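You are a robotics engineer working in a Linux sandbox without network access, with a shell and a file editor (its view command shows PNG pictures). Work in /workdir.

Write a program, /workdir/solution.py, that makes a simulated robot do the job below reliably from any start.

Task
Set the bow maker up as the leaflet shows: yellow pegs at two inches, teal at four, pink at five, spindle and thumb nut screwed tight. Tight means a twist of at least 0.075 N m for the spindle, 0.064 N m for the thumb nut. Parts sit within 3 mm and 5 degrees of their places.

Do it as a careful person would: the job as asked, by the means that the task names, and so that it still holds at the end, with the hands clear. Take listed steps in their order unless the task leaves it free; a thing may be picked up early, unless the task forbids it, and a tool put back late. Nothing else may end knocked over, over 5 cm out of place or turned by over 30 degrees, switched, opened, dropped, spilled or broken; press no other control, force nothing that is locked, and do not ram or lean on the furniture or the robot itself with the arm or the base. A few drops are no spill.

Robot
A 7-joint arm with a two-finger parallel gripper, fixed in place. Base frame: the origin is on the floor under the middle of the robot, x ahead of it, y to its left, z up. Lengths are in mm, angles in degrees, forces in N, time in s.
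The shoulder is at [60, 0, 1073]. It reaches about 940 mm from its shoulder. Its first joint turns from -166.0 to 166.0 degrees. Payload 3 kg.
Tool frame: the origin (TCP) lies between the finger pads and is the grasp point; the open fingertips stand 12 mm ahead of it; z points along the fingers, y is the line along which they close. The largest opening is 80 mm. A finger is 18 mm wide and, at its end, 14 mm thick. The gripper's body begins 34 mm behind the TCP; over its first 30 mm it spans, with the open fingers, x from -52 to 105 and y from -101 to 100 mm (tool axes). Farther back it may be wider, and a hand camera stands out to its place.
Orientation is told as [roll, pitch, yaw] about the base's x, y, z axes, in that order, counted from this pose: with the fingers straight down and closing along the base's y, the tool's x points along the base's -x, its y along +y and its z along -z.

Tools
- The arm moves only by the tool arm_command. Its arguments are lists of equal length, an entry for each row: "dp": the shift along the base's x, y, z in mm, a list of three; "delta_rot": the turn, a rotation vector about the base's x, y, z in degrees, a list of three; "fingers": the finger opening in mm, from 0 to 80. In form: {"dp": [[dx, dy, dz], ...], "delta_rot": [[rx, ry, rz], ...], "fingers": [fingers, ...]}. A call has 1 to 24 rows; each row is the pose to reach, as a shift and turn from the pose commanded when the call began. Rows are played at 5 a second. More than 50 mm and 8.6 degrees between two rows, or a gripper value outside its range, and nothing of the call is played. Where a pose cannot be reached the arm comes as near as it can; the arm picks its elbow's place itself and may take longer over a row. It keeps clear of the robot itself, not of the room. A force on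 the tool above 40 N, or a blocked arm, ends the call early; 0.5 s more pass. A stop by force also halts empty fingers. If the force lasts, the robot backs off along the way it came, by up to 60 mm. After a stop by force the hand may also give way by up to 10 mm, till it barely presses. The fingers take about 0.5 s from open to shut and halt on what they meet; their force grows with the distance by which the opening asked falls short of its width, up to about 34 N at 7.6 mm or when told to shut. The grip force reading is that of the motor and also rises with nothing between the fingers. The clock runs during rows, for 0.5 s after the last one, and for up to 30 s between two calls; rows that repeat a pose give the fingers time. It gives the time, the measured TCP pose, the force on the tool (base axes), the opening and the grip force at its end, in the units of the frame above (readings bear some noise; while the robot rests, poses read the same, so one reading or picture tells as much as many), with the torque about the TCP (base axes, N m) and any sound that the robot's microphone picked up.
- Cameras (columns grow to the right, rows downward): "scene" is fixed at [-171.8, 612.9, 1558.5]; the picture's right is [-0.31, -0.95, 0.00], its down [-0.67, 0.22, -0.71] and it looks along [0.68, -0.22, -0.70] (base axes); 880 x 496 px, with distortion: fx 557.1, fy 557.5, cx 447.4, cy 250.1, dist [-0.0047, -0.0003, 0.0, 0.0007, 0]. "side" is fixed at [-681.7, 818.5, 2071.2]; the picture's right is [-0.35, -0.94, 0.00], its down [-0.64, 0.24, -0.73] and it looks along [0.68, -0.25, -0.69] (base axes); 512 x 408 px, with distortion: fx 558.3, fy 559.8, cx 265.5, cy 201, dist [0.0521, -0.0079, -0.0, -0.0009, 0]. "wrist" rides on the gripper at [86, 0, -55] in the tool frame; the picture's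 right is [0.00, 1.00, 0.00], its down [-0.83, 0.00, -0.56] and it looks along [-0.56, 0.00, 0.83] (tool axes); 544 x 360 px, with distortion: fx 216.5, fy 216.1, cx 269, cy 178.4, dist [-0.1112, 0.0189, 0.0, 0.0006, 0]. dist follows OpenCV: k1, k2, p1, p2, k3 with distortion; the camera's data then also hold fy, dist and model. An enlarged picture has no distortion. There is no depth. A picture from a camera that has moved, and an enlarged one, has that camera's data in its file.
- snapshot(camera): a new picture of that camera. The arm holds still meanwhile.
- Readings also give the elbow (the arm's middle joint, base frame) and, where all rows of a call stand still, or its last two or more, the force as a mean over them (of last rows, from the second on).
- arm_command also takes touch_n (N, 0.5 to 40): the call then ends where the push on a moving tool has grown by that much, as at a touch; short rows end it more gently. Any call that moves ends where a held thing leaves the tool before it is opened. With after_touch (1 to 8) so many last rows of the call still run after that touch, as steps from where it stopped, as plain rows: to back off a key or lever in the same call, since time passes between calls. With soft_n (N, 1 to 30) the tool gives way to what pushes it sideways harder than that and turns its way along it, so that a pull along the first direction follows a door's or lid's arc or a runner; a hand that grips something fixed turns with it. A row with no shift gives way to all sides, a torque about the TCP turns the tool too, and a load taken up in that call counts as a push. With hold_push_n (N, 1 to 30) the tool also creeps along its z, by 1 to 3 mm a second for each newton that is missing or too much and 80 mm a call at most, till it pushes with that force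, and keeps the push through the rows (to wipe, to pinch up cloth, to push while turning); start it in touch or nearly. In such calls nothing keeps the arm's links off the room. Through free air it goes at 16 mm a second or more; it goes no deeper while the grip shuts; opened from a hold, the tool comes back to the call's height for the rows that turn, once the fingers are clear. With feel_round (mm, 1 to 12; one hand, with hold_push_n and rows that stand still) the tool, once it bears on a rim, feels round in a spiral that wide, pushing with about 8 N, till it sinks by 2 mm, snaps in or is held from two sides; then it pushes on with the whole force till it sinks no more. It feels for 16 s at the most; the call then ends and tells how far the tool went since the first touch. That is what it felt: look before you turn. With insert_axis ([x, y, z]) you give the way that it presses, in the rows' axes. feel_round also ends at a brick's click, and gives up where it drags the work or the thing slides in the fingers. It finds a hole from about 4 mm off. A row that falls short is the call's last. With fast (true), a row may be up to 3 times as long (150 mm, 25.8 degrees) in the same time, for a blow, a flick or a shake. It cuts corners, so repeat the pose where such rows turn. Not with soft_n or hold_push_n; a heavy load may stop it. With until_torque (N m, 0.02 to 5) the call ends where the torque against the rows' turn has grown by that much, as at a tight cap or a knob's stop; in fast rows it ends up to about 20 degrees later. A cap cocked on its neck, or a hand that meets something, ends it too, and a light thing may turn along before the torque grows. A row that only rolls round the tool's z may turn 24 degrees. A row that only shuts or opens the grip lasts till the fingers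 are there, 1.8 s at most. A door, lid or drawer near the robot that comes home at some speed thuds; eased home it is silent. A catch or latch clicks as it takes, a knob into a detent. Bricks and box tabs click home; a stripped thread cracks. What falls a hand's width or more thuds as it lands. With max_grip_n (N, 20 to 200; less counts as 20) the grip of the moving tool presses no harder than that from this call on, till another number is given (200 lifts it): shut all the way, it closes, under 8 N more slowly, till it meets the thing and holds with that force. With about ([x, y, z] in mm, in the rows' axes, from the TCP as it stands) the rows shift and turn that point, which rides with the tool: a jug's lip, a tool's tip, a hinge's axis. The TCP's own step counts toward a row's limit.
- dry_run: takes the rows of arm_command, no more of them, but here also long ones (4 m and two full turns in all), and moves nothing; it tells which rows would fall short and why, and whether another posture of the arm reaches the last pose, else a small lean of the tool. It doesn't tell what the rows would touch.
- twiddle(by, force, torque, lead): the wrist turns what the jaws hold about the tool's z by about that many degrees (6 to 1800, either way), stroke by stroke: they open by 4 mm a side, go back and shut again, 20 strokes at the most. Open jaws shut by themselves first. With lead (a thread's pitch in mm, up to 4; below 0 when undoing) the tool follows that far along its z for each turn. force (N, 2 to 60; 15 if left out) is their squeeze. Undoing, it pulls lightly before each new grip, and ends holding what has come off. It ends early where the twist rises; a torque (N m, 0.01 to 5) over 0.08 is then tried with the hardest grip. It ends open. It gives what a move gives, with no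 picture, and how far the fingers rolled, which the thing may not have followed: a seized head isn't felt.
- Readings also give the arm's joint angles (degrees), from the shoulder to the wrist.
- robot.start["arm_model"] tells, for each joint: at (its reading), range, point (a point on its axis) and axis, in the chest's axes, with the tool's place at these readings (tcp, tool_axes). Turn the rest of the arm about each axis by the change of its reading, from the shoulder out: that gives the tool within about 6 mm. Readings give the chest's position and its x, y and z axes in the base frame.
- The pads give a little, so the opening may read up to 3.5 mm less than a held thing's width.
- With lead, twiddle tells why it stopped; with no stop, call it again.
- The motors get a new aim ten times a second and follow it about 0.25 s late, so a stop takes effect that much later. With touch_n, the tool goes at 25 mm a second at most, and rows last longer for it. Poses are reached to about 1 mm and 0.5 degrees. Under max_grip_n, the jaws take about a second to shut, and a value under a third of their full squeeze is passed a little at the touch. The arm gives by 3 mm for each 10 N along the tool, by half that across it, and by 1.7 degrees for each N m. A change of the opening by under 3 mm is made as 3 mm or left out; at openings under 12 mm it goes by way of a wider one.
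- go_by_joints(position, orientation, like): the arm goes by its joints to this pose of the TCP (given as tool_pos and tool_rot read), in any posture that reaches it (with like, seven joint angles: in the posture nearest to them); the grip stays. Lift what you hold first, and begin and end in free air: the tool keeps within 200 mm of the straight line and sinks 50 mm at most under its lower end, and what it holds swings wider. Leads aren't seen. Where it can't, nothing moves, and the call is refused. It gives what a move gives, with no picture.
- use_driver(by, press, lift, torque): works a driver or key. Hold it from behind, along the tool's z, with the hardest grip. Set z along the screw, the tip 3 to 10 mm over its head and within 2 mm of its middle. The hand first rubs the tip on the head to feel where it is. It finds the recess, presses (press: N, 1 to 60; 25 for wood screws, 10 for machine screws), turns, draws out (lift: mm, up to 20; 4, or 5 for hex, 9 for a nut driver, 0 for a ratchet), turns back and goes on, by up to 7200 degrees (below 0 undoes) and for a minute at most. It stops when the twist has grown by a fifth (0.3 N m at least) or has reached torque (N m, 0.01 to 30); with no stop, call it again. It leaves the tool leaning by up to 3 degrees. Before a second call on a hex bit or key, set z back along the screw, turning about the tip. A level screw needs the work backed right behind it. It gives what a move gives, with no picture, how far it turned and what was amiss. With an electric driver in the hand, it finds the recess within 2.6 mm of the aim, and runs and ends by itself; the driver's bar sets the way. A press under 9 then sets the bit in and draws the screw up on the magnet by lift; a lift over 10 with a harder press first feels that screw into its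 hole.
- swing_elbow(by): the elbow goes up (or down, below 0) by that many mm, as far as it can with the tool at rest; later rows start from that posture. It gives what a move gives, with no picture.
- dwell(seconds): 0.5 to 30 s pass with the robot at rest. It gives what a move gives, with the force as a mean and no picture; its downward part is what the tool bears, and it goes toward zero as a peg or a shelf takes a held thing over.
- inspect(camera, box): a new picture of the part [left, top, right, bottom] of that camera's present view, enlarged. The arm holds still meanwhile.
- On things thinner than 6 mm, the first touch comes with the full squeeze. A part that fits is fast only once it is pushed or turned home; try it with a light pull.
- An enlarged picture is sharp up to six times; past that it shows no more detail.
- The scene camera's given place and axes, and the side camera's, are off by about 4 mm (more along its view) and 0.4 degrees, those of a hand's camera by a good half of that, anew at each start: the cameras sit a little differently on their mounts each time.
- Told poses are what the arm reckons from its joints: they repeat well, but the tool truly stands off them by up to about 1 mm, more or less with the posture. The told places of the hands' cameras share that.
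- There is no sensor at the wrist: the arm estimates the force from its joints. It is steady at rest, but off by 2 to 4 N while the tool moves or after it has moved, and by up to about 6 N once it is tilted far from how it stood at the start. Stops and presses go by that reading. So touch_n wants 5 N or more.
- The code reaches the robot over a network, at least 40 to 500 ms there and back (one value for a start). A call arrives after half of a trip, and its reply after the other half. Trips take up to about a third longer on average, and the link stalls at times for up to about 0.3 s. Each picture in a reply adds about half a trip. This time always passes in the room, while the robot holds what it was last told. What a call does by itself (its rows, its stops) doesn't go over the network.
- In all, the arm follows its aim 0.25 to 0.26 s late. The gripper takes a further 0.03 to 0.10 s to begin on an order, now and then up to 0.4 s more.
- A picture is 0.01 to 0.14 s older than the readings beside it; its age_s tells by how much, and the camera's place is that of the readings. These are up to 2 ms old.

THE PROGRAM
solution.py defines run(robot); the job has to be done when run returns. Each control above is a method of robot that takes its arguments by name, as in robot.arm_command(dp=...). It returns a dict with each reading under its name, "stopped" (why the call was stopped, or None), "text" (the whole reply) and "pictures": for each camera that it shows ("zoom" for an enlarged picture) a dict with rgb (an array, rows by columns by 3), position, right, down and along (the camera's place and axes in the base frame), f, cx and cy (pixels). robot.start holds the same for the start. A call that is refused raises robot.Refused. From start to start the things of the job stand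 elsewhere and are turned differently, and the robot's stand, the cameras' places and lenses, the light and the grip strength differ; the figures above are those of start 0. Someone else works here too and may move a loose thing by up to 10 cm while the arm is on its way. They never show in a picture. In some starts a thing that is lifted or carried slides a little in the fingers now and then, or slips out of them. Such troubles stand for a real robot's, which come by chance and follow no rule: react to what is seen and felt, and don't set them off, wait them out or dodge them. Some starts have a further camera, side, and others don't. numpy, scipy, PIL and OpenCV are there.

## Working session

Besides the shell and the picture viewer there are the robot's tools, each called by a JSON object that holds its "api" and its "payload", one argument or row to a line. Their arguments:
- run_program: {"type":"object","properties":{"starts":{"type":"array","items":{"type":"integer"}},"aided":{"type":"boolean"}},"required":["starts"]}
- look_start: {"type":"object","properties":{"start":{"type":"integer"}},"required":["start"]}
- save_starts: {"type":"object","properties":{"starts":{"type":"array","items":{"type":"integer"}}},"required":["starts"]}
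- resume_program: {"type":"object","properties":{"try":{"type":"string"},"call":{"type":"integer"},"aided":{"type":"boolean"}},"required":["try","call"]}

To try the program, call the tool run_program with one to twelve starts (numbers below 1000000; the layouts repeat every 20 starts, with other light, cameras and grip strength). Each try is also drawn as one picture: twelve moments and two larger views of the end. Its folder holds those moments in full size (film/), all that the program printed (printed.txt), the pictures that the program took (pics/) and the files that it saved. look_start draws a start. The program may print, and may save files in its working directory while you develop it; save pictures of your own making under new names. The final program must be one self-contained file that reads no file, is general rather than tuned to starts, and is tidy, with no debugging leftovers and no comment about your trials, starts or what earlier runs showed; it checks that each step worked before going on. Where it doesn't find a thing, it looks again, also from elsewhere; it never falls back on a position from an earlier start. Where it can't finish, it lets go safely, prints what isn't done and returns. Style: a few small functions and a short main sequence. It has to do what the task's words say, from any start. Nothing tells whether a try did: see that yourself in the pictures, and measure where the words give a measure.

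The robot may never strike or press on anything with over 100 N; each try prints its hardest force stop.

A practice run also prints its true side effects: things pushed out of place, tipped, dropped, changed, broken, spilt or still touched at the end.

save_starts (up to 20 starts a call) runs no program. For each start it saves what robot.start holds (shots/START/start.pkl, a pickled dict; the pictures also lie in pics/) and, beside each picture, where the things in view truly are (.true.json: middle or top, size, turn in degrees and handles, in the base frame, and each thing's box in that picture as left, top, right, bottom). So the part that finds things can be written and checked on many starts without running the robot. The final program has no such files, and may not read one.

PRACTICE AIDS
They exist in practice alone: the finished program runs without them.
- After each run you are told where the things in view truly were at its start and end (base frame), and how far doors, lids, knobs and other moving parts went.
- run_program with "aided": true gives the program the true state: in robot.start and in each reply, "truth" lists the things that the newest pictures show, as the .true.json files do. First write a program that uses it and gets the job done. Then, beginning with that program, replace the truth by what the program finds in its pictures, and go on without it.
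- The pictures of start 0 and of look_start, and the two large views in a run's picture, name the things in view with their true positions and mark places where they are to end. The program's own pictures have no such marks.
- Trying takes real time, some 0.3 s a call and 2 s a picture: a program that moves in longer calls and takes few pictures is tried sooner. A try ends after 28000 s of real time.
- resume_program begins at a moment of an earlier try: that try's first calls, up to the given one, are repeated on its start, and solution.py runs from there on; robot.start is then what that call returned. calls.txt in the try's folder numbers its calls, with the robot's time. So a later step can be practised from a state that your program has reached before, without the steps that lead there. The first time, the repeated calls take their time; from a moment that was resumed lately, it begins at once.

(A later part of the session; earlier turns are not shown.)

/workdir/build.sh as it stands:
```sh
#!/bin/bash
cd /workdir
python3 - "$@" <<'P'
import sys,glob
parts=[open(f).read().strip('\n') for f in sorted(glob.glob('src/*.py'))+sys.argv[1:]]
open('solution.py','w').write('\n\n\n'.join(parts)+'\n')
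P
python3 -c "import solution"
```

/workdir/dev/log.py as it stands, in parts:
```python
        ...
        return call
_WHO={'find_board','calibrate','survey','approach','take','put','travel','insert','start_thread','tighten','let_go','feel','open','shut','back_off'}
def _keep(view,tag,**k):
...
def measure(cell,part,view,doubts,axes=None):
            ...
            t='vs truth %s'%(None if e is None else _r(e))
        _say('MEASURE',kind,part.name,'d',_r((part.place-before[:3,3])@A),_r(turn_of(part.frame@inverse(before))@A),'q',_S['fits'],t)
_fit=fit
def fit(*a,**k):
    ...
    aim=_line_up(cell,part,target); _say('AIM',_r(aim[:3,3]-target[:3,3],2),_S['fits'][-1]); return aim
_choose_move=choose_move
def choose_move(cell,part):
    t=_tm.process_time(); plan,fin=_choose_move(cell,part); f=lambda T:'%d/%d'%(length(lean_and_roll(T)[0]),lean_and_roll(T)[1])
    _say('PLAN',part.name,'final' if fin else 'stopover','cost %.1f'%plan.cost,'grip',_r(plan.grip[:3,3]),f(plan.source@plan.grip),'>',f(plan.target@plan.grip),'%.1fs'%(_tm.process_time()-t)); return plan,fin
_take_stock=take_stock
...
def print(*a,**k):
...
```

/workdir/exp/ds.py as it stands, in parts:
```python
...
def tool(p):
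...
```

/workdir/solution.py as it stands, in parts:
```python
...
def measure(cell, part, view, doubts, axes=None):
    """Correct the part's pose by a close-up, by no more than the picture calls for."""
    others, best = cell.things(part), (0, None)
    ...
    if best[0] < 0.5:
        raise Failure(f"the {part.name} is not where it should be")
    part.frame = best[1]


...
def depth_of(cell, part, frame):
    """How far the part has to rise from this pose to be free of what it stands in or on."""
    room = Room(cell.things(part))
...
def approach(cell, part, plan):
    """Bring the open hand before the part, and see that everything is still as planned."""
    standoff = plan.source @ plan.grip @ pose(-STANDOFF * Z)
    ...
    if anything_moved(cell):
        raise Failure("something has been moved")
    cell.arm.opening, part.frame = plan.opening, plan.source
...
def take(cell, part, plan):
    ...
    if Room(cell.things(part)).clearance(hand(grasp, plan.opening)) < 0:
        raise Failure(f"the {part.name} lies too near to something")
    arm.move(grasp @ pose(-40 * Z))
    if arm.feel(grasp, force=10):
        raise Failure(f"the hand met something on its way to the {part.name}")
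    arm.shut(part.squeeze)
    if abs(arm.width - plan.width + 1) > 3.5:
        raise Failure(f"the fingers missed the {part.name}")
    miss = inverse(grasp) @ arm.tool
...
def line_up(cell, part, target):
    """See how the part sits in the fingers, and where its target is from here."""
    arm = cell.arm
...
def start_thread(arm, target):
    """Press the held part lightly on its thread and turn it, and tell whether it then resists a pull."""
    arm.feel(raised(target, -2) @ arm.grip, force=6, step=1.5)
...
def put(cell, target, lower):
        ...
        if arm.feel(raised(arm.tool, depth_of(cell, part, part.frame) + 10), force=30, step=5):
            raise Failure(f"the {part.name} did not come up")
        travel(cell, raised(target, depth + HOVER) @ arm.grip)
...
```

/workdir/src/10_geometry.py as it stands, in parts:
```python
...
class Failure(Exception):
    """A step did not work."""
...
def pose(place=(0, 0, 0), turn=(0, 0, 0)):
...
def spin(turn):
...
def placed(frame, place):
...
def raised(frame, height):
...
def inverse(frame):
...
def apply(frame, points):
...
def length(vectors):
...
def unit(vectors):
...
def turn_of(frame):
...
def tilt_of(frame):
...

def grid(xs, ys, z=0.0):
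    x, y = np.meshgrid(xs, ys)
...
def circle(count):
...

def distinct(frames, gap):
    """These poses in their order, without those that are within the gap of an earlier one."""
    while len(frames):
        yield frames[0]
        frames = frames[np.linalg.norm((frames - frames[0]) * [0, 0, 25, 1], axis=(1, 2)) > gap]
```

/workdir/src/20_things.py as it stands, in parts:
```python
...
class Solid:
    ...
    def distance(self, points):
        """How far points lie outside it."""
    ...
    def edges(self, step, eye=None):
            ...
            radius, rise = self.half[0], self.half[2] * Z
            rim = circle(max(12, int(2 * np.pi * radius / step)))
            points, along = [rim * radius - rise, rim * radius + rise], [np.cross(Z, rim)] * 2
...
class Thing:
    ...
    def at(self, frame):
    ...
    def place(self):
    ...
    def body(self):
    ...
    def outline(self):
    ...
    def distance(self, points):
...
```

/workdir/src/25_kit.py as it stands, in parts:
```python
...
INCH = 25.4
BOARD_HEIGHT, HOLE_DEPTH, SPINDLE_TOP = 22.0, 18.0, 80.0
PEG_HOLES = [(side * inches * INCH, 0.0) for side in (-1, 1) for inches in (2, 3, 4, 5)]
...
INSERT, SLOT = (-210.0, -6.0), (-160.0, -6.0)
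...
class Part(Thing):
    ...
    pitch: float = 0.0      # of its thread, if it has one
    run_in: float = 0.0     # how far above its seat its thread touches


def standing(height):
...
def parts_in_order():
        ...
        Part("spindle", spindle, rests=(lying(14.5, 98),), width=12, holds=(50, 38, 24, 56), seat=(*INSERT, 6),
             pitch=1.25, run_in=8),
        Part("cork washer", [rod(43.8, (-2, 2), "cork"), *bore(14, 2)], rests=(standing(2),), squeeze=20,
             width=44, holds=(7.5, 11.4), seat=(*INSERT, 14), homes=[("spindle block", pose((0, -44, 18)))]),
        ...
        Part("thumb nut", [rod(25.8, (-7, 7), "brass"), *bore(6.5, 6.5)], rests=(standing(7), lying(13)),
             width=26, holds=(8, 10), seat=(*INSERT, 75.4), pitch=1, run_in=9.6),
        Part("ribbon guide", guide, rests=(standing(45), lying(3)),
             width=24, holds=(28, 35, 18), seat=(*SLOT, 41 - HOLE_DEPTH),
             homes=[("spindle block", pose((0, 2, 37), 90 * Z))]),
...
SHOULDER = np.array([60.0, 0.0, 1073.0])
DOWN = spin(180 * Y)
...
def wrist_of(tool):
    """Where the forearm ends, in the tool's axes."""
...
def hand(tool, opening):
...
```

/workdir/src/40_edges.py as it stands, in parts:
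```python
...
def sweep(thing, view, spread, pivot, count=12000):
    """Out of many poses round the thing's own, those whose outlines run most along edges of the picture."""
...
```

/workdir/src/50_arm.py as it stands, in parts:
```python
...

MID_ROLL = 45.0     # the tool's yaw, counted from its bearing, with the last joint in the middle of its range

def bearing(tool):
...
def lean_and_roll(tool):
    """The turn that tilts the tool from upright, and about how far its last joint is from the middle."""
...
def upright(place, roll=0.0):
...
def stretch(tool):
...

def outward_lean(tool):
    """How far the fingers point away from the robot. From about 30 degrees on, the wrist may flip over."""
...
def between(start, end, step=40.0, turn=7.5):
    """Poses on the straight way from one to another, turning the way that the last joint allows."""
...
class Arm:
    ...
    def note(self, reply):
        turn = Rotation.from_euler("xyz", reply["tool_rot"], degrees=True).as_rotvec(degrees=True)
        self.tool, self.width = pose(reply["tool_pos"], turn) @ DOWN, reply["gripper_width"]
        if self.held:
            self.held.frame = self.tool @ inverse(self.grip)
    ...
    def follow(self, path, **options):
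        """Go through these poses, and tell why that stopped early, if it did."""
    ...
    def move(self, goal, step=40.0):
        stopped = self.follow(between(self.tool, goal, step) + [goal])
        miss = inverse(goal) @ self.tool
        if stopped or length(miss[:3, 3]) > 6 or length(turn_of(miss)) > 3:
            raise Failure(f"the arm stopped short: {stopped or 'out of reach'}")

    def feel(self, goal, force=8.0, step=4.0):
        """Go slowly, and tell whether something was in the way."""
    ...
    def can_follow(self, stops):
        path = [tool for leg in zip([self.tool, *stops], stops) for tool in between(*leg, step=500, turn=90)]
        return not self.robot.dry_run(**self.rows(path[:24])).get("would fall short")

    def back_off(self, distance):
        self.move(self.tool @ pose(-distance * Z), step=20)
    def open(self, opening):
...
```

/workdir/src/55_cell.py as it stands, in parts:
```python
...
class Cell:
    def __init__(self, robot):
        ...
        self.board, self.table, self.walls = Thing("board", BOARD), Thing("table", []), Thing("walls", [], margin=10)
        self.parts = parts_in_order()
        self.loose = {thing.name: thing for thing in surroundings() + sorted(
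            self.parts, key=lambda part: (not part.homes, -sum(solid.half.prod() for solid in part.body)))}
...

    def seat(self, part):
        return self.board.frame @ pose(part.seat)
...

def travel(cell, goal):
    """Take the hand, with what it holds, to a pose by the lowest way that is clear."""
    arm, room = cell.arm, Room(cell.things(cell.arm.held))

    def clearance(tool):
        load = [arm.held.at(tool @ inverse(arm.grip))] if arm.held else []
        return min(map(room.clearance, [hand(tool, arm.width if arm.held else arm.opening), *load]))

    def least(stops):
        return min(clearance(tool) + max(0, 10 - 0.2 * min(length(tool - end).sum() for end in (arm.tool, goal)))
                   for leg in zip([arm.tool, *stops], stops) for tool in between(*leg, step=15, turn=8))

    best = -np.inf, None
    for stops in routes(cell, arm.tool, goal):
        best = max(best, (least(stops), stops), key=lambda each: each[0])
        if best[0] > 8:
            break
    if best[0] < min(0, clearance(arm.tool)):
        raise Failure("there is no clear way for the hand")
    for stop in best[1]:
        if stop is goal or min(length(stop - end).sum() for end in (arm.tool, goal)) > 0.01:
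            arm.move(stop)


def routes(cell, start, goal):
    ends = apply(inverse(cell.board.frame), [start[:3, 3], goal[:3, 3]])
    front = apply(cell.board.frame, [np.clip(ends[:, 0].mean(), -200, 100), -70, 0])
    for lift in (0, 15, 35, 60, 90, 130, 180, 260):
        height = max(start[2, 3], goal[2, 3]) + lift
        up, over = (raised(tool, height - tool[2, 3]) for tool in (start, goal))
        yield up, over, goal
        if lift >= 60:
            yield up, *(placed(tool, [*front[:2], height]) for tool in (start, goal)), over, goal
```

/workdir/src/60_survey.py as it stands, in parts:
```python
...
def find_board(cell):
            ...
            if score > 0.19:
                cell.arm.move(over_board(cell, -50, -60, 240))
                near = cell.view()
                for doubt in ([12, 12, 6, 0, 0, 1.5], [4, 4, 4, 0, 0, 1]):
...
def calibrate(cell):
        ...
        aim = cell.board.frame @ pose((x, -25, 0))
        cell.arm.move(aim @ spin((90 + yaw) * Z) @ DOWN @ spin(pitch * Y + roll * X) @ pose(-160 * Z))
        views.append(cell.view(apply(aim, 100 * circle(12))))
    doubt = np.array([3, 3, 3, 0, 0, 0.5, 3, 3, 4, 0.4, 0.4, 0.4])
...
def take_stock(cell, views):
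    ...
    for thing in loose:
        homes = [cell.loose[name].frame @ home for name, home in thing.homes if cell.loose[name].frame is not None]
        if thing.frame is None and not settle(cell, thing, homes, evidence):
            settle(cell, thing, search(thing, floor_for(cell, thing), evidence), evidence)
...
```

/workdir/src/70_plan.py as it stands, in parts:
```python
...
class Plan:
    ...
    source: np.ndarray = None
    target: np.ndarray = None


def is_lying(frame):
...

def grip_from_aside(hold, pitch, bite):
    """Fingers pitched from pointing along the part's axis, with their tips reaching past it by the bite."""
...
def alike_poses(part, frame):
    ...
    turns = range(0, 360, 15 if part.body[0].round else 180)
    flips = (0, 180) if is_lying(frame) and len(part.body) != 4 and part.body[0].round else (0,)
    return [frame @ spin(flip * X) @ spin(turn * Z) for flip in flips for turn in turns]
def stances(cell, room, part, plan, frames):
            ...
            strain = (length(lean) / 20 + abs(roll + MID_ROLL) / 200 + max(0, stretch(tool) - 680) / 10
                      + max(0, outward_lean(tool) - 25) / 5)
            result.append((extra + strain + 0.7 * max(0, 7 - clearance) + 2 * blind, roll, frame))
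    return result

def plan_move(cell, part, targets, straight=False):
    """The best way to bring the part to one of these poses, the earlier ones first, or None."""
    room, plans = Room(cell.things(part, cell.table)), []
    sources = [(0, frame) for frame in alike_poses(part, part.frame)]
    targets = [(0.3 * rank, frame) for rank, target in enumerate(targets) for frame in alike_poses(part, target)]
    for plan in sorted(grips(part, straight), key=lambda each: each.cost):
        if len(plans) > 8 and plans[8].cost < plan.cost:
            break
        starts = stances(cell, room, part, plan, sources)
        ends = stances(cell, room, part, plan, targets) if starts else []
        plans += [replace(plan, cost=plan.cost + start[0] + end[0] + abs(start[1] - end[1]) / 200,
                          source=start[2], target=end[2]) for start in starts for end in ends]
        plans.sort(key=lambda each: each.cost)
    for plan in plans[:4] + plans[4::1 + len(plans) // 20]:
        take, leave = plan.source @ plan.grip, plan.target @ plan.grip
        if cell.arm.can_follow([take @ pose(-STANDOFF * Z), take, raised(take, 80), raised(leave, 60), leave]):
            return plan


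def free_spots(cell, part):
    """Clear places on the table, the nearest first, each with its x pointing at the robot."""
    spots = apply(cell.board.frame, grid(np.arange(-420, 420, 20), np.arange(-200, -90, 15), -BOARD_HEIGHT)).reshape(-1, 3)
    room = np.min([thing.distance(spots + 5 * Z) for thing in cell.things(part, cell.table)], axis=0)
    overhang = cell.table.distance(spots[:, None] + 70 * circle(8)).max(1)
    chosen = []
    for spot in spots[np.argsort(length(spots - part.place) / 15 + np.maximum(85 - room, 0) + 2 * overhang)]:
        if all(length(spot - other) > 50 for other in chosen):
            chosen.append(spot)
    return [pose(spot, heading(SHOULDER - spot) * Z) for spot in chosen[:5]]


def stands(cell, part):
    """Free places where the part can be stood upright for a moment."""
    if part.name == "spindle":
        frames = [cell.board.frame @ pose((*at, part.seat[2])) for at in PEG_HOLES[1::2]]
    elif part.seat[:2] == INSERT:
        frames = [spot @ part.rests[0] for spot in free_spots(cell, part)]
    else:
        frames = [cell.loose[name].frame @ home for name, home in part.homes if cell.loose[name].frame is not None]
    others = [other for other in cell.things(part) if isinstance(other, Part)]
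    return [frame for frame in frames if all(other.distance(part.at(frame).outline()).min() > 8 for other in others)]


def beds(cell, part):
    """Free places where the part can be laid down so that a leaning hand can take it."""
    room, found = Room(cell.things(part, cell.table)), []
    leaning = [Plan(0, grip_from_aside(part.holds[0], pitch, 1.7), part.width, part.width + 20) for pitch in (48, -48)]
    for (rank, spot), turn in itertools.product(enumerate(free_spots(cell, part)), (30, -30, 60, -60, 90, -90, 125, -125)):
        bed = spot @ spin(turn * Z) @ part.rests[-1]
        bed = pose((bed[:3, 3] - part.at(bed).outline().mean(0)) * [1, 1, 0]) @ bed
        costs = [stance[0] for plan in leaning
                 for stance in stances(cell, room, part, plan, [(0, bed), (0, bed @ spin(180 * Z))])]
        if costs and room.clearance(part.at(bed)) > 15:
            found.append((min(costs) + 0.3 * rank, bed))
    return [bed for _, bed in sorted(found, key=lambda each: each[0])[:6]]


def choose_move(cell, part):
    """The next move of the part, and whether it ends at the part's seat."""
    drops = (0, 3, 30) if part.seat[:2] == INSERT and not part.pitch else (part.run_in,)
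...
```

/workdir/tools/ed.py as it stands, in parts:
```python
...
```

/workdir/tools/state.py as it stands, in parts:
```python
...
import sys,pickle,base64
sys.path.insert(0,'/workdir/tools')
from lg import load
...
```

```bash
cd /workdir && python3 - <<'P'
import sys; sys.path.insert(0,'tools')
from ed import *
# geometry
sub('10','''def grid(xs''','''def gap(frame, other):
    """How unlike two poses are, with a degree counting about one and a half millimetres."""
    return np.linalg.norm((frame - other) * [60, 60, 60, 1])


def grid(xs''')
sub('10','''def distinct(frames, gap):
    """These poses in their order, without those that are within the gap of an earlier one."""''','''def distinct(frames, apart):
    """These poses in their order, without those whose axes are not so far apart from an earlier one's."""''')
sub('10','axis=(1, 2)) > gap]','axis=(1, 2)) > apart]')
sub('20','circle(max(12, int(2 * np.pi * radius / step)))','circle(max(12 if eye is None else 36, int(2 * np.pi * radius / step)))')
# kit
sub('25','BOARD_HEIGHT, HOLE_DEPTH, SPINDLE_TOP = 22.0, 18.0, 80.0','BOARD_HEIGHT, HOLE_DEPTH = 22.0, 16.0')
sub('25','''    run_in: float = 0.0     # how far above its seat its thread touches
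''','''    release: float = 0.0    # how far above its seat the fingers let go of it
    two_ended: bool = True  # it fits either way up

    @property
    def is_ring(self):
        return any(solid.colour == "hole" and solid.round for solid in self.solids)
''')
sub('25','pitch=1.25, run_in=8)','pitch=1.25, release=8, two_ended=False)')
sub('25','rests=(standing(2),), squeeze=20,','rests=(standing(2),), squeeze=20, release=30,')
sub('25','pitch=1, run_in=9.6','pitch=1, release=6')
sub('25','seat=(*SLOT, 41 - HOLE_DEPTH),','seat=(*SLOT, 41 - HOLE_DEPTH), two_ended=False,')
# arm
fn('50','outward_lean','''
def wrist_bend(tool):
    """About how far the fingers point below the line of the forearm. Near zero, the wrist may flip over."""
    reach, span = unit(apply(tool, wrist_of(tool)) - SHOULDER), stretch(tool)
    forearm = np.arcsin(-reach[2]) + np.arccos((span ** 2 + FOREARM ** 2 - UPPER_ARM ** 2) / (2 * span * FOREARM))
    return np.degrees(np.arctan2(-tool[2, 2], tool[:2, 2] @ unit(reach[:2])) - forearm) - 12
''')
sub('50','MID_ROLL = 45.0 ','UPPER_ARM, FOREARM = 327.0, 393.0\nMID_ROLL = 45.0 ')
sub('50','''        self.tool, self.width = pose(reply["tool_pos"], turn) @ DOWN, reply["gripper_width"]
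''','''        self.tool = pose(reply["tool_pos"], turn) @ DOWN
        self.width, self.joints = reply["gripper_width"], reply["joint angles"]
''')
sub('50','''        stopped = self.follow(between(self.tool, goal, step) + [goal])
        miss = inverse(goal) @ self.tool
        if stopped or length(miss[:3, 3]) > 6 or length(turn_of(miss)) > 3:
            raise''','''        stopped = self.follow(between(self.tool, goal, step) + [goal])
        if not stopped and gap(self.tool, goal) > 2.5:
            stopped = self.follow(between(self.tool, goal, step) + [goal])
        if stopped or gap(self.tool, goal) > 7:
            raise''')
sub('50','between(*leg, step=500, turn=90)]','between(*leg, step=500, turn=60)]')
sub('50','''    def back_off(''','''    def straighten(self, goal):
        """Go to a pose in free air, with the elbow up and the wrist the usual way round."""
        angles = Rotation.from_matrix((goal @ DOWN)[:3, :3]).as_euler("xyz", degrees=True)
        self.note(self.robot.go_by_joints(position=goal[:3, 3].tolist(), orientation=angles.tolist(),
                                          like=[float(bearing(goal)), -20, 0, 135, 0, 65, 0]))

    def back_off(''')
# cell
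sub('55','''        self.parts = parts_in_order()
''','''        self.parts, self.mishaps = parts_in_order(), []     # mishaps: the tool's poses where something failed
''')
fn('55','travel','''
def travel(cell, goal):
    """Take the hand, with what it holds, to a pose by the lowest way that is clear."""
    arm, room = cell.arm, Room(cell.things(cell.arm.held))

    def clearance(tool):
        under_way = min(gap(tool, arm.tool), gap(tool, goal))
        movers = [hand(tool, arm.width if arm.held else arm.opening)]
        if arm.held:
            movers += [arm.held.at(raised(tool, -sag) @ inverse(arm.grip)) for sag in (0, min(under_way / 2, 18))]
        return min(map(room.clearance, movers)) + max(0, 10 - under_way / 5)

    best, route = min(0, clearance(arm.tool)) - 0.5, None
    for stops in routes(cell, arm.tool, goal):
        least = min(clearance(tool) for leg in zip([arm.tool, *stops], stops) for tool in between(*leg, step=15))
        if least > best and arm.can_follow(stops):
            best, route = least, stops
        if best > 8:
            break
    if route is None:
        raise Failure("there is no clear way for the hand")
    for stop in route:
        arm.move(stop)
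''')
fn('55','routes','''
def routes(cell, start, goal):
    """Ever higher ways between two poses: straight across, or round by the front of the board."""
    ends = apply(inverse(cell.board.frame), [start[:3, 3], goal[:3, 3]])
    front = apply(cell.board.frame, [np.clip(ends[:, 0].mean(), -200, 100), -70, 0])
    for lift in (0, 20, 40, 60, 85, 110, 140, 180, 230, 300):
        height = min(start[2, 3], goal[2, 3]) + lift
        up, over = (raised(tool, max(0, height - tool[2, 3])) for tool in (start, goal))
        detour = [placed(tool, [*front[:2], height]) for tool in (start, goal)]
        for stops in ([up, over], [up, *detour, over])[:1 + (lift > 100)]:
            yield [stop for stop in stops if min(gap(stop, start), gap(stop, goal)) > 1] + [goal]
''')
# survey
sub('60','''                cell.arm.move(over_board(cell, -50, -60, 240))
''','''                cell.arm.follow(between(cell.arm.tool, over_board(cell, -50, -60, 240)))
''')
sub('60','''        cell.arm.move(aim @ spin((90 + yaw) * Z) @ DOWN @ spin(pitch * Y + roll * X) @ pose(-160 * Z))
        views.append(cell.view(apply(aim, 100 * circle(12))))''','''        tool = aim @ spin((90 + yaw) * Z) @ DOWN @ spin(pitch * Y + roll * X) @ pose(-160 * Z)
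        if cell.arm.can_follow([tool]):
            cell.arm.move(tool)
            views.append(cell.view(apply(aim, 100 * circle(12))))''')
sub('60','''        homes = [cell.loose[name].frame @ home for name, home in thing.homes if cell.loose[name].frame is not None]
        if thing.frame is None and not settle(cell, thing, homes, evidence):''','''        if thing.frame is None and not settle(cell, thing, cell.homes(thing), evidence):''')
sub('55','''    def seat(self''','''    def homes(self, thing):
        return [self.loose[name].frame @ home for name, home in thing.homes if self.loose[name].frame is not None]

    def seat(self''')
# plan
sub('70','''    target: np.ndarray = None
''','''    target: np.ndarray = None
    final: bool = False     # the target is the part's seat
''')
sub('70','if is_lying(frame) and len(part.body) != 4 and part.body[0].round else','if is_lying(frame) and part.two_ended else')
sub('70','''                      + max(0, outward_lean(tool) - 25) / 5)
            result.append((extra + strain + 0.7 * max(0, 7 - clearance) + 2 * blind, roll, frame))''','''                      + max(0, 15 - wrist_bend(tool)) * length(lean) / 300)
            mishaps = sum(gap(tool, other) < 80 for other in cell.mishaps)
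            result.append((extra + strain + 0.7 * max(0, 7 - clearance) + 2 * blind + mishaps, roll, frame))''')
fn('70','plan_move','''
def plan_move(cell, part, targets, straight=False):
    """The best way to bring the part to one of these poses, the earlier ones first, or None."""
    arm, room, plans = cell.arm, Room(cell.things(part, cell.table)), []
    sources = [(0, frame) for frame in alike_poses(part, part.frame)]
    targets = [(0.3 * rank, frame) for rank, target in enumerate(targets) for frame in alike_poses(part, target)]
    ways = grips(part, straight)
    if arm.held:
        ways = [] if straight and not is_straight(arm.grip) else [Plan(0, arm.grip, arm.width, arm.opening)]
    for way in sorted(ways, key=lambda each: each.cost):
        if len(plans) > 30 and plans[30].cost < way.cost:
            break
        starts = [(0, lean_and_roll(arm.tool)[1], part.frame)] if arm.held else stances(cell, room, part, way, sources)
        ends = stances(cell, room, part, way, targets) if starts else []
        plans += [replace(way, cost=way.cost + start[0] + end[0] + abs(start[1] - end[1]) / 200,
                          source=start[2], target=end[2]) for start in starts for end in ends]
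        plans.sort(key=lambda each: each.cost)
    return first_in_reach(arm, plans)


def first_in_reach(arm, plans):
    while plans:
        take, leave = plans[0].source @ plans[0].grip, plans[0].target @ plans[0].grip
        fetch = [take] if arm.held else [take @ pose(-STANDOFF * Z), take, raised(take, 60)]
        if arm.can_follow([*fetch, raised(leave, 50), leave, leave @ pose(-STANDOFF * Z)]):
            return plans[0]
        if arm.can_follow(fetch):
            plans = [plan for plan in plans if gap(plan.target @ plan.grip, leave) > 30]
        else:
            plans = [plan for plan in plans if gap(plan.source @ plan.grip, take) > 30]
''')
sub('70','''def grip_from_aside(''','''def is_straight(grip):
    """Whether a part that is held so can be turned on its thread."""
    return tilt_of(grip) > 172


def grip_from_aside(''')
fn('70','stands','''
def stands(cell, part):
    """Free places where the part can be stood upright for a moment."""
    if part.is_ring:
        frames = [spot @ part.rests[0] for spot in free_spots(cell, part)]
    elif part.body[0].round:
        frames = [cell.board.frame @ pose((*at, part.seat[2])) for at in PEG_HOLES[1::2]] + cell.homes(part)
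    else:
        frames = cell.homes(part)
    others = [other for other in cell.things(part) if isinstance(other, Part)]
    return [frame for frame in frames if (cell.arm.held or length(frame[:3, 3] - part.place) > 5)
            and all(other.distance(part.at(frame).outline()).min() > 8 for other in others)]
''')
fn('70','beds','''
def beds(cell, part):
    """Free places where the part can be laid down so that a leaning hand can take it."""
    room, found = Room(cell.things(part, cell.table)), []
    leaning = [Plan(0, grip_from_aside(part.holds[0], pitch, 1.7), part.width, part.width + 20) for pitch in (48, -48)]
    for rank, spot in enumerate(free_spots(cell, part)):
        for turn, way in itertools.product((30, -30, 60, -60, 90, -90, 125, -125), leaning):
            bed = spot @ spin(turn * Z) @ part.rests[-1]
            bed = pose((bed[:3, 3] - part.at(bed).outline().mean(0)) * [1, 1, 0]) @ bed
            if room.clearance(part.at(bed)) > 15:
                found += [(cost + 0.3 * rank, bed, bed @ way.grip)
                          for cost, _, _ in stances(cell, room, part, way, [(0, bed)])]
    in_reach = (bed for _, bed, tool in sorted(found, key=lambda each: each[0])
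                if cell.arm.can_follow([tool @ pose(-(STANDOFF + 30) * Z), tool]))
    return list(itertools.islice(in_reach, 6))
''')
fn('70','choose_move','''
def choose_move(cell, part, to_seat=True):
    """The next move of the part: to its seat if that can be done, or else to where it can be taken anew."""
    plan = to_seat and plan_move(cell, part, [raised(cell.seat(part), part.release)], straight=part.pitch > 0)
    if plan:
        return replace(plan, final=True)
    for stopovers in (stands, beds) if cell.arm.held or is_lying(part.frame) else (stands,):
        plan = plan_move(cell, part, stopovers(cell, part))
        if plan:
            return plan
    raise Failure(f"there is no room to move the {part.name}")
''')
P
cat > src/80_handle.py <<'E'
# ---------------------------------------------------------------- taking a part and putting it down

HOVER = 14.0        # from how high a held part is lined up with its hole
FIRST_TURN = 220.0  # of a threaded part, before the fingers let go of it

# How far a part may have shifted and turned since it was last seen, from the likeliest case on.
AT_REST = ([2, 2, 0.1, 0.1, 0.1, 2], [8, 8, 0.1, 0.1, 0.1, 10], [3, 3, 3, 4, 4, 4], [7, 7, 5, 8, 8, 8])
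IN_HAND = ([0.6, 0.3, 0.5, 0.3, 0.4, 1], [0.6, 0.3, 12, 0.5, 0.6, 1], [2, 0.3, 3, 1, 4, 1], [5, 0.3, 12, 1, 14, 1])
IN_PLACE = ([0.4, 0.4, 3, 0.7, 0.7, 2], [0.7, 0.7, 10, 2, 2, 2])


def measure(cell, part, view, doubts, pivot=None):
    """Correct the part's pose by a close-up, by no more than the picture calls for."""
    others, best = cell.things(part), (0.42, None)
    pivot = pose(part.place) if pivot is None else pivot
    for rank, doubt in enumerate(doubts):
        for guess in itertools.islice(sweep(part, view, doubt, pivot), 4) if max(doubt) > 4 else [part.frame]:
            frame, quality = fit(part.at(guess), [view], others, np.minimum(doubt, 3), pivot)
            best = max(best, (quality - 0.03 * rank, frame), key=lambda each: each[0])
    if best[1] is None:
        part.fixed = False
        raise Failure(f"the {part.name} is not where it should be")
    part.frame = best[1]


def is_seated(cell, part):
    miss = inverse(cell.seat(part)) @ part.frame
    return length(miss[:3, 3]) < 2.5 and tilt_of(miss) < 4


def depth_of(cell, part, frame):
    """How far the part has to rise from this pose to be free of what it stands in or on."""
    room = Room(cell.things(part))
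    return next((lift for lift in range(80, 0, -1) if room.clearance(part.at(raised(frame, lift))) < 0.5), 0)


def approach(cell, part, plan):
    """Bring the open hand before the part, and see that everything is still as planned."""
    standoff = plan.source @ plan.grip @ pose(-STANDOFF * Z)
    travel(cell, raised(standoff, 50))
    if anything_moved(cell):
        raise Failure("something has been moved")
    cell.arm.opening, part.frame = plan.opening, plan.source
    cell.arm.move(standoff)
    measure(cell, part, cell.close_up(part), AT_REST)


def take(cell, part, plan):
    arm, grasp = cell.arm, part.frame @ plan.grip
    if Room(cell.things(part)).clearance(hand(grasp, plan.opening)) < 0:
        raise Failure(f"the {part.name} lies too near to something")
    arm.move(grasp @ pose(-40 * Z))
    if arm.feel(grasp, force=10):
        raise Failure(f"the hand met something on its way to the {part.name}")
    arm.shut(part.squeeze)
    if abs(arm.width - plan.width + 1) > 3.5:
        raise Failure(f"the fingers missed the {part.name}")
    miss = inverse(grasp) @ arm.tool
    arm.held, arm.grip = part, plan.grip @ pose(miss[:3, 3] * [1, 0, 1], turn_of(miss) * Y)
    lift(cell, part)


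def lift(cell, part):
    arm = cell.arm
    if arm.feel(raised(arm.tool, depth_of(cell, part, part.frame) + HOVER), force=32, step=5):
        arm.open(arm.opening)
        raise Failure(f"the {part.name} did not come up")


def line_up(cell, part, target):
    """See how the part sits in the fingers, and where its target is from here."""
    arm = cell.arm
    view = cell.close_up(part, border=HOVER + 6)
    measure(cell, part, view, IN_HAND, arm.tool)
    arm.grip = inverse(part.frame) @ arm.tool
    foot = [*target[:2, 3], part.at(target).outline()[:, 2].min()]
    base = min(cell.things(part), key=lambda thing: thing.distance(foot))
    frame, _ = fit(base, [view], cell.things(base), [0.6, 0.6, 0, 0, 0, 0])
    return frame @ inverse(base.frame) @ target


def insert(arm, target, depth):
    """Lower the held part into its hole and push it home, and tell whether it got there."""
    part = arm.held

    def left():
        return part.place[2] - target[2, 3]

    arm.feel(raised(target, -1 if part.is_ring else max(depth - 6, -1)) @ arm.grip, step=2.5)
    if left() > (1.5 if part.is_ring else max(depth - 2.5, 1.5)) and depth > 3:
        arm.follow([arm.tool] * 2, hold_push_n=9, feel_round=5, insert_axis=[0, 0, -1])
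    for force in (8, 18, 30):
        if 1 < left() < depth - 2.5 and not part.is_ring:
            arm.feel(raised(arm.tool, -left() - 3 - 0.7 * force), force, step=2)
    return left() < 1.5


def start_thread(arm, target):
    """Press the held part lightly on its thread and turn it, and tell whether it then resists a pull."""
    arm.feel(raised(target, -2) @ arm.grip, force=6, step=1.5)
    for _ in range(2):
        axis = pose(arm.held.place)
        arm.follow([axis @ spin(-turn * Z) @ inverse(axis) @ arm.tool for turn in np.linspace(7, FIRST_TURN / 2, 15)],
                   hold_push_n=6)
    pressed = arm.tool
    arm.follow(between(pressed, raised(pressed, 5), step=1))
    return arm.tool[2, 3] < pressed[2, 3] + 1.5


def put(cell, part, plan):
    """Carry the held part to the plan's target and bring it in. Tell whether it is there; if not, it is still held."""
    arm, target, threaded = cell.arm, plan.target, plan.final and part.pitch
    if threaded:
        target = target @ spin((FIRST_TURN / 2 - lean_and_roll(target @ arm.grip)[1]) * Z)
    depth = depth_of(cell, part, target)
    travel(cell, raised(target, depth + HOVER) @ arm.grip)
    aim = line_up(cell, part, target)
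    if gap(arm.grip, plan.grip) > 4:
        return False
    arm.move(raised(aim, depth + 5) @ arm.grip)
    if not (start_thread(arm, aim) if threaded else insert(arm, aim, depth)):
        lift(cell, part)
        return False
    arm.open(arm.opening)
    part.frame = aim
    arm.back_off(STANDOFF)
    return True
E
cat > src/90_main.py <<'E'
# ---------------------------------------------------------------- the steps

def get_bearings(cell):
    find_board(cell)
    calibrate(cell)
    survey(cell)


def bring(cell, part):
    """Bring the part to its seat, by way of other places if it has to be taken anew."""
    for _ in range(8):
        plan = choose_move(cell, part)
        if not cell.arm.held:
            approach(cell, part, plan)
            take(cell, part, plan)
        if not put(cell, part, plan):
            continue
        if plan.final and part.pitch:
            return
        if plan.final:
            part.frame = placed(part.frame, cell.seat(part)[:3, 3])
        measure(cell, part, cell.close_up(part), IN_PLACE if plan.final else AT_REST)
        if is_seated(cell, part):
            return
    raise Failure(f"the {part.name} did not come to its seat")


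def tighten(cell, part):
    """Screw the part down until it is tight."""
    arm = cell.arm
    grasp = upright(part.place + max(part.holds) * Z, 70)
    arm.open(part.width + 10)
    travel(cell, raised(grasp, STANDOFF))
    measure(cell, part, cell.close_up(part), IN_PLACE)
    grasp = upright(apply(part.frame, max(part.holds) * Z), 70)
    if arm.feel(grasp, force=10):
        raise Failure(f"the hand met something on its way to the {part.name}")
    for _ in range(6):
        reply = cell.robot.twiddle(by=1000, lead=part.pitch, torque=0.11, force=40)
        tight = arm.note(reply) and reply["fingers rolled"] < 120
        if tight:
            break
    arm.open(part.width + 10)
    part.frame = raised(part.frame, arm.tool[2, 3] - grasp[2, 3])
    arm.back_off(STANDOFF)
    measure(cell, part, cell.close_up(part), IN_PLACE)
    if not tight or not is_seated(cell, part):
        raise Failure(f"the {part.name} is not tight yet")


def mount(cell, part):
    if cell.mishaps or part.frame is None:
        survey(cell)
    if part.frame is None:
        raise Failure(f"the {part.name} was not found")
    if not part.fixed and not is_seated(cell, part):
        bring(cell, part)
    part.fixed = True
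    if part.pitch:
        tighten(cell, part)


def set_aside(cell):
    if cell.arm.held:
        put(cell, cell.arm.held, choose_move(cell, cell.arm.held, to_seat=False))


def carry_to_free_spot(cell):
    arm = cell.arm
    if arm.held:
        travel(cell, pose(free_spots(cell, arm.held)[0][:3, 3] + 90 * Z - arm.held.place) @ arm.tool)


def let_go(cell):
    if cell.arm.held:
        cell.arm.feel(raised(cell.arm.tool, -250))
    cell.arm.open(cell.arm.opening)
    cell.arm.back_off(STANDOFF)


def withdraw(cell):
    """Take the hand up and away from the work, and the arm into its usual posture."""
    rest = upright(SHOULDER + 400 * unit((cell.board.place - SHOULDER) * [1, 1, 0]), -MID_ROLL)
    if not attempt(travel, cell, rest):
        cell.arm.follow(between(cell.arm.tool, placed(cell.arm.tool, [*cell.arm.tool[:2, 3], rest[2, 3]])))
    if gap(cell.arm.tool, rest) > 10 or max(abs(cell.arm.joints[2]), abs(cell.arm.joints[4])) > 45:
        cell.arm.straighten(rest)


def attempt(step, cell, *details):
    """Do a step, and tell whether it worked."""
    try:
        step(cell, *details)
    except (Failure, cell.robot.Refused) as failure:
        print(failure)
        return False
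    return True


def persist(cell, part):
    """Mount the part, freeing the hand and beginning again where that fails, and tell whether it is done."""
    cell.mishaps = []
    for _ in range(8):
        if attempt(mount, cell, part):
            return True
        cell.mishaps.append(cell.arm.tool)
        for step in (set_aside, carry_to_free_spot, let_go, withdraw):
            attempt(step, cell)
    return False


def run(robot):
    cell = Cell(robot)
    to_do = list(cell.parts)
    if any(attempt(get_bearings, cell) for _ in range(3)):
        while to_do and persist(cell, to_do[0]):
            to_do.pop(0)
        attempt(withdraw, cell)
    print("Not done: " + ", ".join(part.name for part in to_do) if to_do else "The bow maker is set up.")
E
python3 - <<'P'
import sys; sys.path.insert(0,'/workdir/tools')
from ed import *
L='/workdir/dev/log.py'
sub(L,'''def choose_move(cell,part):
    t=_tm.process_time(); plan,fin=_choose_move(cell,part);''','''def choose_move(cell,part,**k):
    t=_tm.process_time(); plan=_choose_move(cell,part,**k); fin=plan.final;''')
sub(L,"return plan,fin","return plan")
sub(L,"'let_go',","'let_go','withdraw','set_aside','lift',")
sub(L,"'q',_S['fits'],t)","'q',_S['fits'][:1],max(_S['fits'],default=0),'#',int(np.argmax(_S['fits']+[0])),t)")
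P
./build.sh && cat exp/t9.py
```

```text
from ds import *
C=pickle.load(open('exp/cal2.pkl','rb'))
class Fake:
    def __init__(s,L): s.start=dict(tool_pos=L[0]['p'],tool_rot=[0,0,0],gripper_width=80,stopped=None)
    def dry_run(s,**k): return {}
def mv(self,goal,step=0): self.tool=goal; self.n+=1; self.zmax=max(self.zmax,goal[2,3])
Arm.move=mv
for s,L in logs(sys.argv[1]):
    t0=time.time(); c=Cell(Fake(L)); c.board.frame,c.mount=C[s]
    V=[View(p,tool(p)@c.mount,hand(tool(p),80)) for p in L if p['tag']=='survey']; c.arm.tool=V[-1].hand.frame
    measure_table(c,V); take_stock(c,V); print(s,'missing',[n for n,t in c.loose.items() if t.frame is None],[p.name for p in c.parts if p.frame is not None and is_lying(p.frame)],round(time.time()-t0)); out=[]; t0=time.time()
    for p in c.parts:
        for k in range(4):
            try:
                plan,fin=choose_move(c,p); a,b=plan.source@plan.grip,plan.target@plan.grip; arm=c.arm; arm.n=arm.zmax=0
                arm.opening=plan.width+10; travel(c,a@pose(-55*Z)); p.frame=plan.source; arm.held,arm.grip,arm.width=p,plan.grip,plan.width; arm.tool=raised(a,30); arm.zmax=0
                travel(c,raised(b,(80+14-p.seat[2]+p.body[0].half[2]) if p.seat[:2]==INSERT and p.name!='spindle' else 32)); arm.held=None; arm.tool=b@pose(-55*Z)
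            except Failure as e: out.append('FAIL '+str(e)); c.arm.held=None; p.frame=c.seat(p); break
            f=lambda T:'%d/%d'%(length(lean_and_roll(T)[0]),lean_and_roll(T)[1])
            if p.name=='spindle' and not fin or plan.cost>float(sys.argv[2]): out.append('%s c%.1f g%.0f,%.0f %s>%s z%d'%(''.join(w[0] for w in p.name.split()),plan.cost,plan.grip[0,3],plan.grip[2,3],f(a),f(b),arm.zmax))
            p.frame=c.seat(p) if fin else plan.target
            if fin: break
    print('   ',' | '.join(out),round(time.time()-t0))
```

```bash
cd /workdir && python3 - <<'P'
import sys; sys.path.insert(0,'/workdir/tools')
from ed import *
sub('80','[0.6, 0.3, 12, 0.5, 0.6, 1], [2, 0.3, 3, 1, 4, 1], [5, 0.3, 12, 1, 14, 1])','[0.6, 0.3, 12, 0.3, 0.6, 0.5], [2, 0.3, 3, 1, 4, 1], [5, 0.3, 12, 1, 14, 1])')
sub('80','gap(arm.grip, plan.grip) > 4','gap(arm.grip, plan.grip) > 5')
sub('./exp/t9.py','plan,fin=choose_move(c,p);','plan=choose_move(c,p); fin=plan.final;')
sub('./exp/t9.py','gripper_width=80,stopped=None)','gripper_width=80,stopped=None,**{"joint angles":[0]*7})')
sub('./exp/rl.py','gripper_width=80,stopped=None)','gripper_width=80,stopped=None,**{"joint angles":[0]*7})')
P
(timeout 550 python3 exp/t9.py 12:0,4 3 > /tmp/a.txt 2>&1 & timeout 550 python3 exp/t9.py 12:3,11 3 > /tmp/b.txt 2>&1; wait; cat /tmp/a.txt /tmp/b.txt)
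```

```text
Traceback (most recent call last):
  File "/workdir/exp/t9.py", line 8, in <module>
    for s,L in logs(sys.argv[1]):
               ~~~~^^^^^^^^^^^^^
  File "/workdir/exp/ds.py", line 11, in logs
    for d in dirs(n): yield int(d.split('start')[1]),pickle.load(open(d+'/log.pkl','rb'))
                                                                 ~~~~^^^^^^^^^^^^^^^^^^^
FileNotFoundError: [Errno 2] No such file or directory: '/workdir/runs/012_start0/log.pkl'
3 missing [] ['spindle'] 15
    s c5.0 g0,0 8/25>8/45 z803 | s c12.5 g-10,38 49/-118>48/-111 z848 | cw c4.2 g0,11 0/116>0/59 z898 | r c3.5 g0,18 0/-40>0/-45 z917 | wd c4.4 g0,12 0/-38>0/-45 z871 35
Traceback (most recent call last):
  File "/workdir/exp/t9.py", line 8, in <module>
    for s,L in logs(sys.argv[1]):
               ~~~~^^^^^^^^^^^^^
  File "/workdir/exp/ds.py", line 11, in logs
    for d in dirs(n): yield int(d.split('start')[1]),pickle.load(open(d+'/log.pkl','rb'))
                                                                 ~~~~^^^^^^^^^^^^^^^^^^^
FileNotFoundError: [Errno 2] No such file or directory: '/workdir/runs/012_start11/log.pkl'
```

```bash
cd /workdir && ./build.sh dev/log.py
```

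```text
(no output)
```

{"api": "run_program", "payload": {
  "starts": [0,1,4,11],
  "aided": true
}}

```text
start 0: the program ran to its end; ended at 399 s after 279 calls; force stops 0; side effects: none; picture: runs/018_start0/film.png
truly, at the start (base frame, mm): tall dowel middle [773.0, 233.0, 799.0], turned -54.0 degrees; tall dowel middle [797.0, 199.0, 799.0], turned -54.0 degrees; loop peg middle [737.0, 207.0, 775.0], turned -54.0 degrees; loop peg middle [691.0, 122.0, 775.0], turned -54.0 degrees; loop peg middle [702.0, 181.0, 775.0], turned -54.0 degrees; loop peg middle [762.0, 173.0, 775.0], turned -54.0 degrees; loop peg middle [666.0, 156.0, 775.0], turned -54.0 degrees; loop peg middle [726.0, 147.0, 775.0], turned -54.0 degrees; ribbon guide middle [231.0, 578.0, 785.0], turned 81.0 degrees; cork washer middle [224.0, 533.0, 766.0], turned -9.0 degrees; dotted ribbon reel middle [299.0, 354.0, 760.0], turned -161.0 degrees; wooden disc middle [411.0, 354.0, 745.0], turned -150.0 degrees; spindle middle [396.0, 771.0, 750.0], turned 173.0 degrees; thumb nut middle [463.0, 302.0, 747.0], turned -130.0 degrees; peg block middle [732.0, 177.0, 748.0], turned -54.0 degrees
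truly, at the end (base frame, mm): tall dowel middle [773.0, 233.0, 799.0], turned -54.0 degrees; tall dowel middle [797.0, 199.0, 799.0], turned -54.0 degrees; loop peg middle [737.0, 207.0, 775.0], turned -54.0 degrees; loop peg middle [691.0, 122.0, 775.0], turned -54.0 degrees; loop peg middle [702.0, 181.0, 775.0], turned -54.0 degrees; loop peg middle [762.0, 173.0, 775.0], turned -54.0 degrees; loop peg middle [666.0, 156.0, 775.0], turned -54.0 degrees; loop peg middle [726.0, 147.0, 775.0], turned -54.0 degrees; ribbon guide middle [231.0, 578.0, 785.0], turned 81.0 degrees; cork washer middle [224.0, 533.0, 766.0], turned -9.0 degrees; dotted ribbon reel middle [299.0, 354.0, 760.0], turned -161.0 degrees; wooden disc middle [411.0, 354.0, 745.0], turned -150.0 degrees; spindle middle [496.0, 432.0, 797.0], turned -63.0 degrees; thumb nut middle [463.0, 302.0, 747.0], turned -130.0 degrees
103 there is no clear way for the hand
136 there is no room to move the spindle
170 there is no room to move the spindle
191 there is no room to move the spindle
212 there is no room to move the spindle
232 there is no room to move the spindle
253 there is no room to move the spindle
273 there is no room to move the spindle
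279 Not done: spindle, cork washer, reel, wooden disc, thumb nut, ribbon guide, far dowel, near dowel, left yellow peg, right yellow peg, left teal peg, right teal peg, left pink peg, right pink peg

start 1: the program ran to its end; ended at 1048 s after 538 calls; force stops 0; side effects: none; picture: runs/018_start1/film.png
truly, at the start (base frame, mm): tall dowel middle [711.0, 359.0, 799.0], turned -15.0 degrees; tall dowel middle [751.0, 349.0, 799.0], turned -15.0 degrees; loop peg middle [699.0, 317.0, 775.0], turned -15.0 degrees; loop peg middle [718.0, 221.0, 775.0], turned -15.0 degrees; loop peg middle [688.0, 274.0, 775.0], turned -15.0 degrees; loop peg middle [740.0, 306.0, 775.0], turned -15.0 degrees; loop peg middle [677.0, 232.0, 775.0], turned -15.0 degrees; loop peg middle [729.0, 264.0, 775.0], turned -15.0 degrees; ribbon guide middle [301.0, 728.0, 785.0], turned 8.0 degrees; cork washer middle [255.0, 721.0, 766.0], turned -82.0 degrees; dotted ribbon reel middle [259.0, 559.0, 760.0], turned -90.0 degrees; wooden disc middle [564.0, 586.0, 745.0], turned -53.0 degrees; spindle middle [409.0, 714.0, 750.0], turned 168.0 degrees; thumb nut middle [478.0, 400.0, 747.0], turned 90.0 degrees; spindle block middle [299.0, 728.0, 756.0], turned -82.0 degrees
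truly, at the end (base frame, mm): tall dowel middle [542.0, 440.0, 810.0], turned 1.0 degrees; tall dowel middle [558.0, 456.0, 801.0], turned -1.0 degrees; loop peg middle [514.0, 484.0, 777.0], turned 89.0 degrees; loop peg middle [586.0, 412.0, 777.0], turned -76.0 degrees; loop peg middle [478.0, 520.0, 777.0], turned 60.0 degrees; loop peg middle [622.0, 377.0, 777.0], turned -46.0 degrees; loop peg middle [460.0, 538.0, 777.0], turned 90.0 degrees; loop peg middle [640.0, 359.0, 777.0], turned -30.0 degrees; ribbon guide middle [432.0, 558.0, 787.0], turned -45.0 degrees; cork washer middle [397.0, 593.0, 776.0], turned -150.0 degrees; dotted ribbon reel middle [397.0, 593.0, 798.0], turned -105.0 degrees; wooden disc middle [397.0, 592.0, 823.0], turned -83.0 degrees; spindle middle [397.0, 593.0, 798.0], turned 75.0 degrees; thumb nut middle [397.0, 593.0, 837.0], turned -158.0 degrees
46 the spindle lies too near to something
152 there is no clear way for the hand
376 the near dowel slipped out of the fingers
538 The bow maker is set up.

start 4: the program ran to its end; ended at 454 s after 327 calls; force stops 0; side effects: none; picture: runs/018_start4/film.png
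truly, at the start (base frame, mm): tall dowel middle [641.0, 200.0, 799.0], turned -49.0 degrees; tall dowel middle [669.0, 169.0, 799.0], turned -49.0 degrees; loop peg middle [608.0, 171.0, 775.0], turned -49.0 degrees; loop peg middle [569.0, 82.0, 775.0], turned -49.0 degrees; loop peg middle [575.0, 142.0, 775.0], turned -49.0 degrees; loop peg middle [635.0, 140.0, 775.0], turned -49.0 degrees; loop peg middle [541.0, 114.0, 775.0], turned -49.0 degrees; loop peg middle [602.0, 111.0, 775.0], turned -49.0 degrees; ribbon guide middle [250.0, 608.0, 785.0], turned 48.0 degrees; cork washer middle [219.0, 574.0, 766.0], turned -42.0 degrees; dotted ribbon reel middle [198.0, 472.0, 760.0], turned 123.0 degrees; wooden disc middle [506.0, 464.0, 745.0], turned 118.0 degrees; spindle middle [172.0, 704.0, 750.0], turned -131.0 degrees; thumb nut middle [369.0, 348.0, 747.0], turned 73.0 degrees; spindle block middle [249.0, 607.0, 756.0], turned -42.0 degrees; leaflet middle [597.0, 543.0, 888.0], turned -46.0 degrees
truly, at the end (base frame, mm): tall dowel middle [641.0, 200.0, 799.0], turned -49.0 degrees; tall dowel middle [669.0, 169.0, 799.0], turned -49.0 degrees; loop peg middle [608.0, 171.0, 775.0], turned -49.0 degrees; loop peg middle [569.0, 82.0, 775.0], turned -49.0 degrees; loop peg middle [575.0, 142.0, 775.0], turned -49.0 degrees; loop peg middle [635.0, 140.0, 775.0], turned -49.0 degrees; loop peg middle [541.0, 114.0, 775.0], turned -49.0 degrees; loop peg middle [602.0, 111.0, 775.0], turned -49.0 degrees; ribbon guide middle [250.0, 608.0, 785.0], turned 48.0 degrees; cork washer middle [219.0, 574.0, 766.0], turned -42.0 degrees; dotted ribbon reel middle [198.0, 472.0, 760.0], turned 123.0 degrees; wooden disc middle [506.0, 464.0, 745.0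], turned 118.0 degrees; spindle middle [425.0, 432.0, 797.0], turned -4.0 degrees; thumb nut middle [369.0, 348.0, 747.0], turned 73.0 degrees; leaflet middle [597.0, 543.0, 888.0], turned -46.0 degrees; peg block middle [605.0, 141.0, 748.0], turned -49.0 degrees
113 there is no clear way for the hand
165 the spindle was not found
199 there is no room to move the spindle
221 there is no room to move the spindle
243 there is no room to move the spindle
265 there is no room to move the spindle
299 there is no room to move the spindle
321 there is no room to move the spindle
327 Not done: spindle, cork washer, reel, wooden disc, thumb nut, ribbon guide, far dowel, near dowel, left yellow peg, right yellow peg, left teal peg, right teal peg, left pink peg, right pink peg

start 11: the program ran to its end; ended at 452 s after 331 calls; force stops 0; side effects: none; picture: runs/018_start11/film.png
truly, at the start (base frame, mm): tall dowel middle [825.0, 266.0, 799.0], turned -33.0 degrees; tall dowel middle [860.0, 244.0, 799.0], turned -33.0 degrees; loop peg middle [801.0, 229.0, 775.0], turned -33.0 degrees; loop peg middle [789.0, 133.0, 775.0], turned -33.0 degrees; loop peg middle [777.0, 192.0, 775.0], turned -33.0 degrees; loop peg middle [836.0, 207.0, 775.0], turned -33.0 degrees; loop peg middle [753.0, 155.0, 775.0], turned -33.0 degrees; loop peg middle [813.0, 170.0, 775.0], turned -33.0 degrees; ribbon guide middle [270.0, 472.0, 785.0], turned 68.0 degrees; cork washer middle [254.0, 429.0, 766.0], turned -22.0 degrees; dotted ribbon reel middle [377.0, 278.0, 760.0], turned -156.0 degrees; wooden disc middle [593.0, 96.0, 745.0], turned -131.0 degrees; spindle middle [485.0, 526.0, 750.0], turned 17.0 degrees; thumb nut middle [476.0, 233.0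, 747.0], turned -140.0 degrees; spindle block middle [270.0, 470.0, 756.0], turned -22.0 degrees
truly, at the end (base frame, mm): tall dowel middle [825.0, 266.0, 799.0], turned -33.0 degrees; tall dowel middle [860.0, 244.0, 799.0], turned -33.0 degrees; loop peg middle [801.0, 229.0, 775.0], turned -33.0 degrees; loop peg middle [789.0, 133.0, 775.0], turned -33.0 degrees; loop peg middle [777.0, 192.0, 775.0], turned -33.0 degrees; loop peg middle [836.0, 207.0, 775.0], turned -33.0 degrees; loop peg middle [753.0, 155.0, 775.0], turned -33.0 degrees; loop peg middle [813.0, 170.0, 775.0], turned -33.0 degrees; ribbon guide middle [270.0, 472.0, 785.0], turned 68.0 degrees; cork washer middle [254.0, 429.0, 766.0], turned -22.0 degrees; dotted ribbon reel middle [377.0, 278.0, 760.0], turned -156.0 degrees; wooden disc middle [593.0, 96.0, 745.0], turned -131.0 degrees; spindle middle [496.0, 361.0, 797.0], turned -46.0 degrees; thumb nut middle [476.0, 233.0, 747.0], turned -140.0 degrees; spindle block middle [270.0, 470.0, 756.0], turned -22.0 degrees; leaflet middle [638.0, 528.0, 888.0], turned -42.0 degrees
104 there is no clear way for the hand
150 there is no room to move the spindle
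190 the spindle was not found
237 there is no room to move the spindle
259 there is no room to move the spindle
281 there is no room to move the spindle
303 there is no room to move the spindle
325 there is no room to move the spindle
331 Not done: spindle, cork washer, reel, wooden disc, thumb nut, ribbon guide, far dowel, near dowel, left yellow peg, right yellow peg, left teal peg, right teal peg, left pink peg, right pink peg
```

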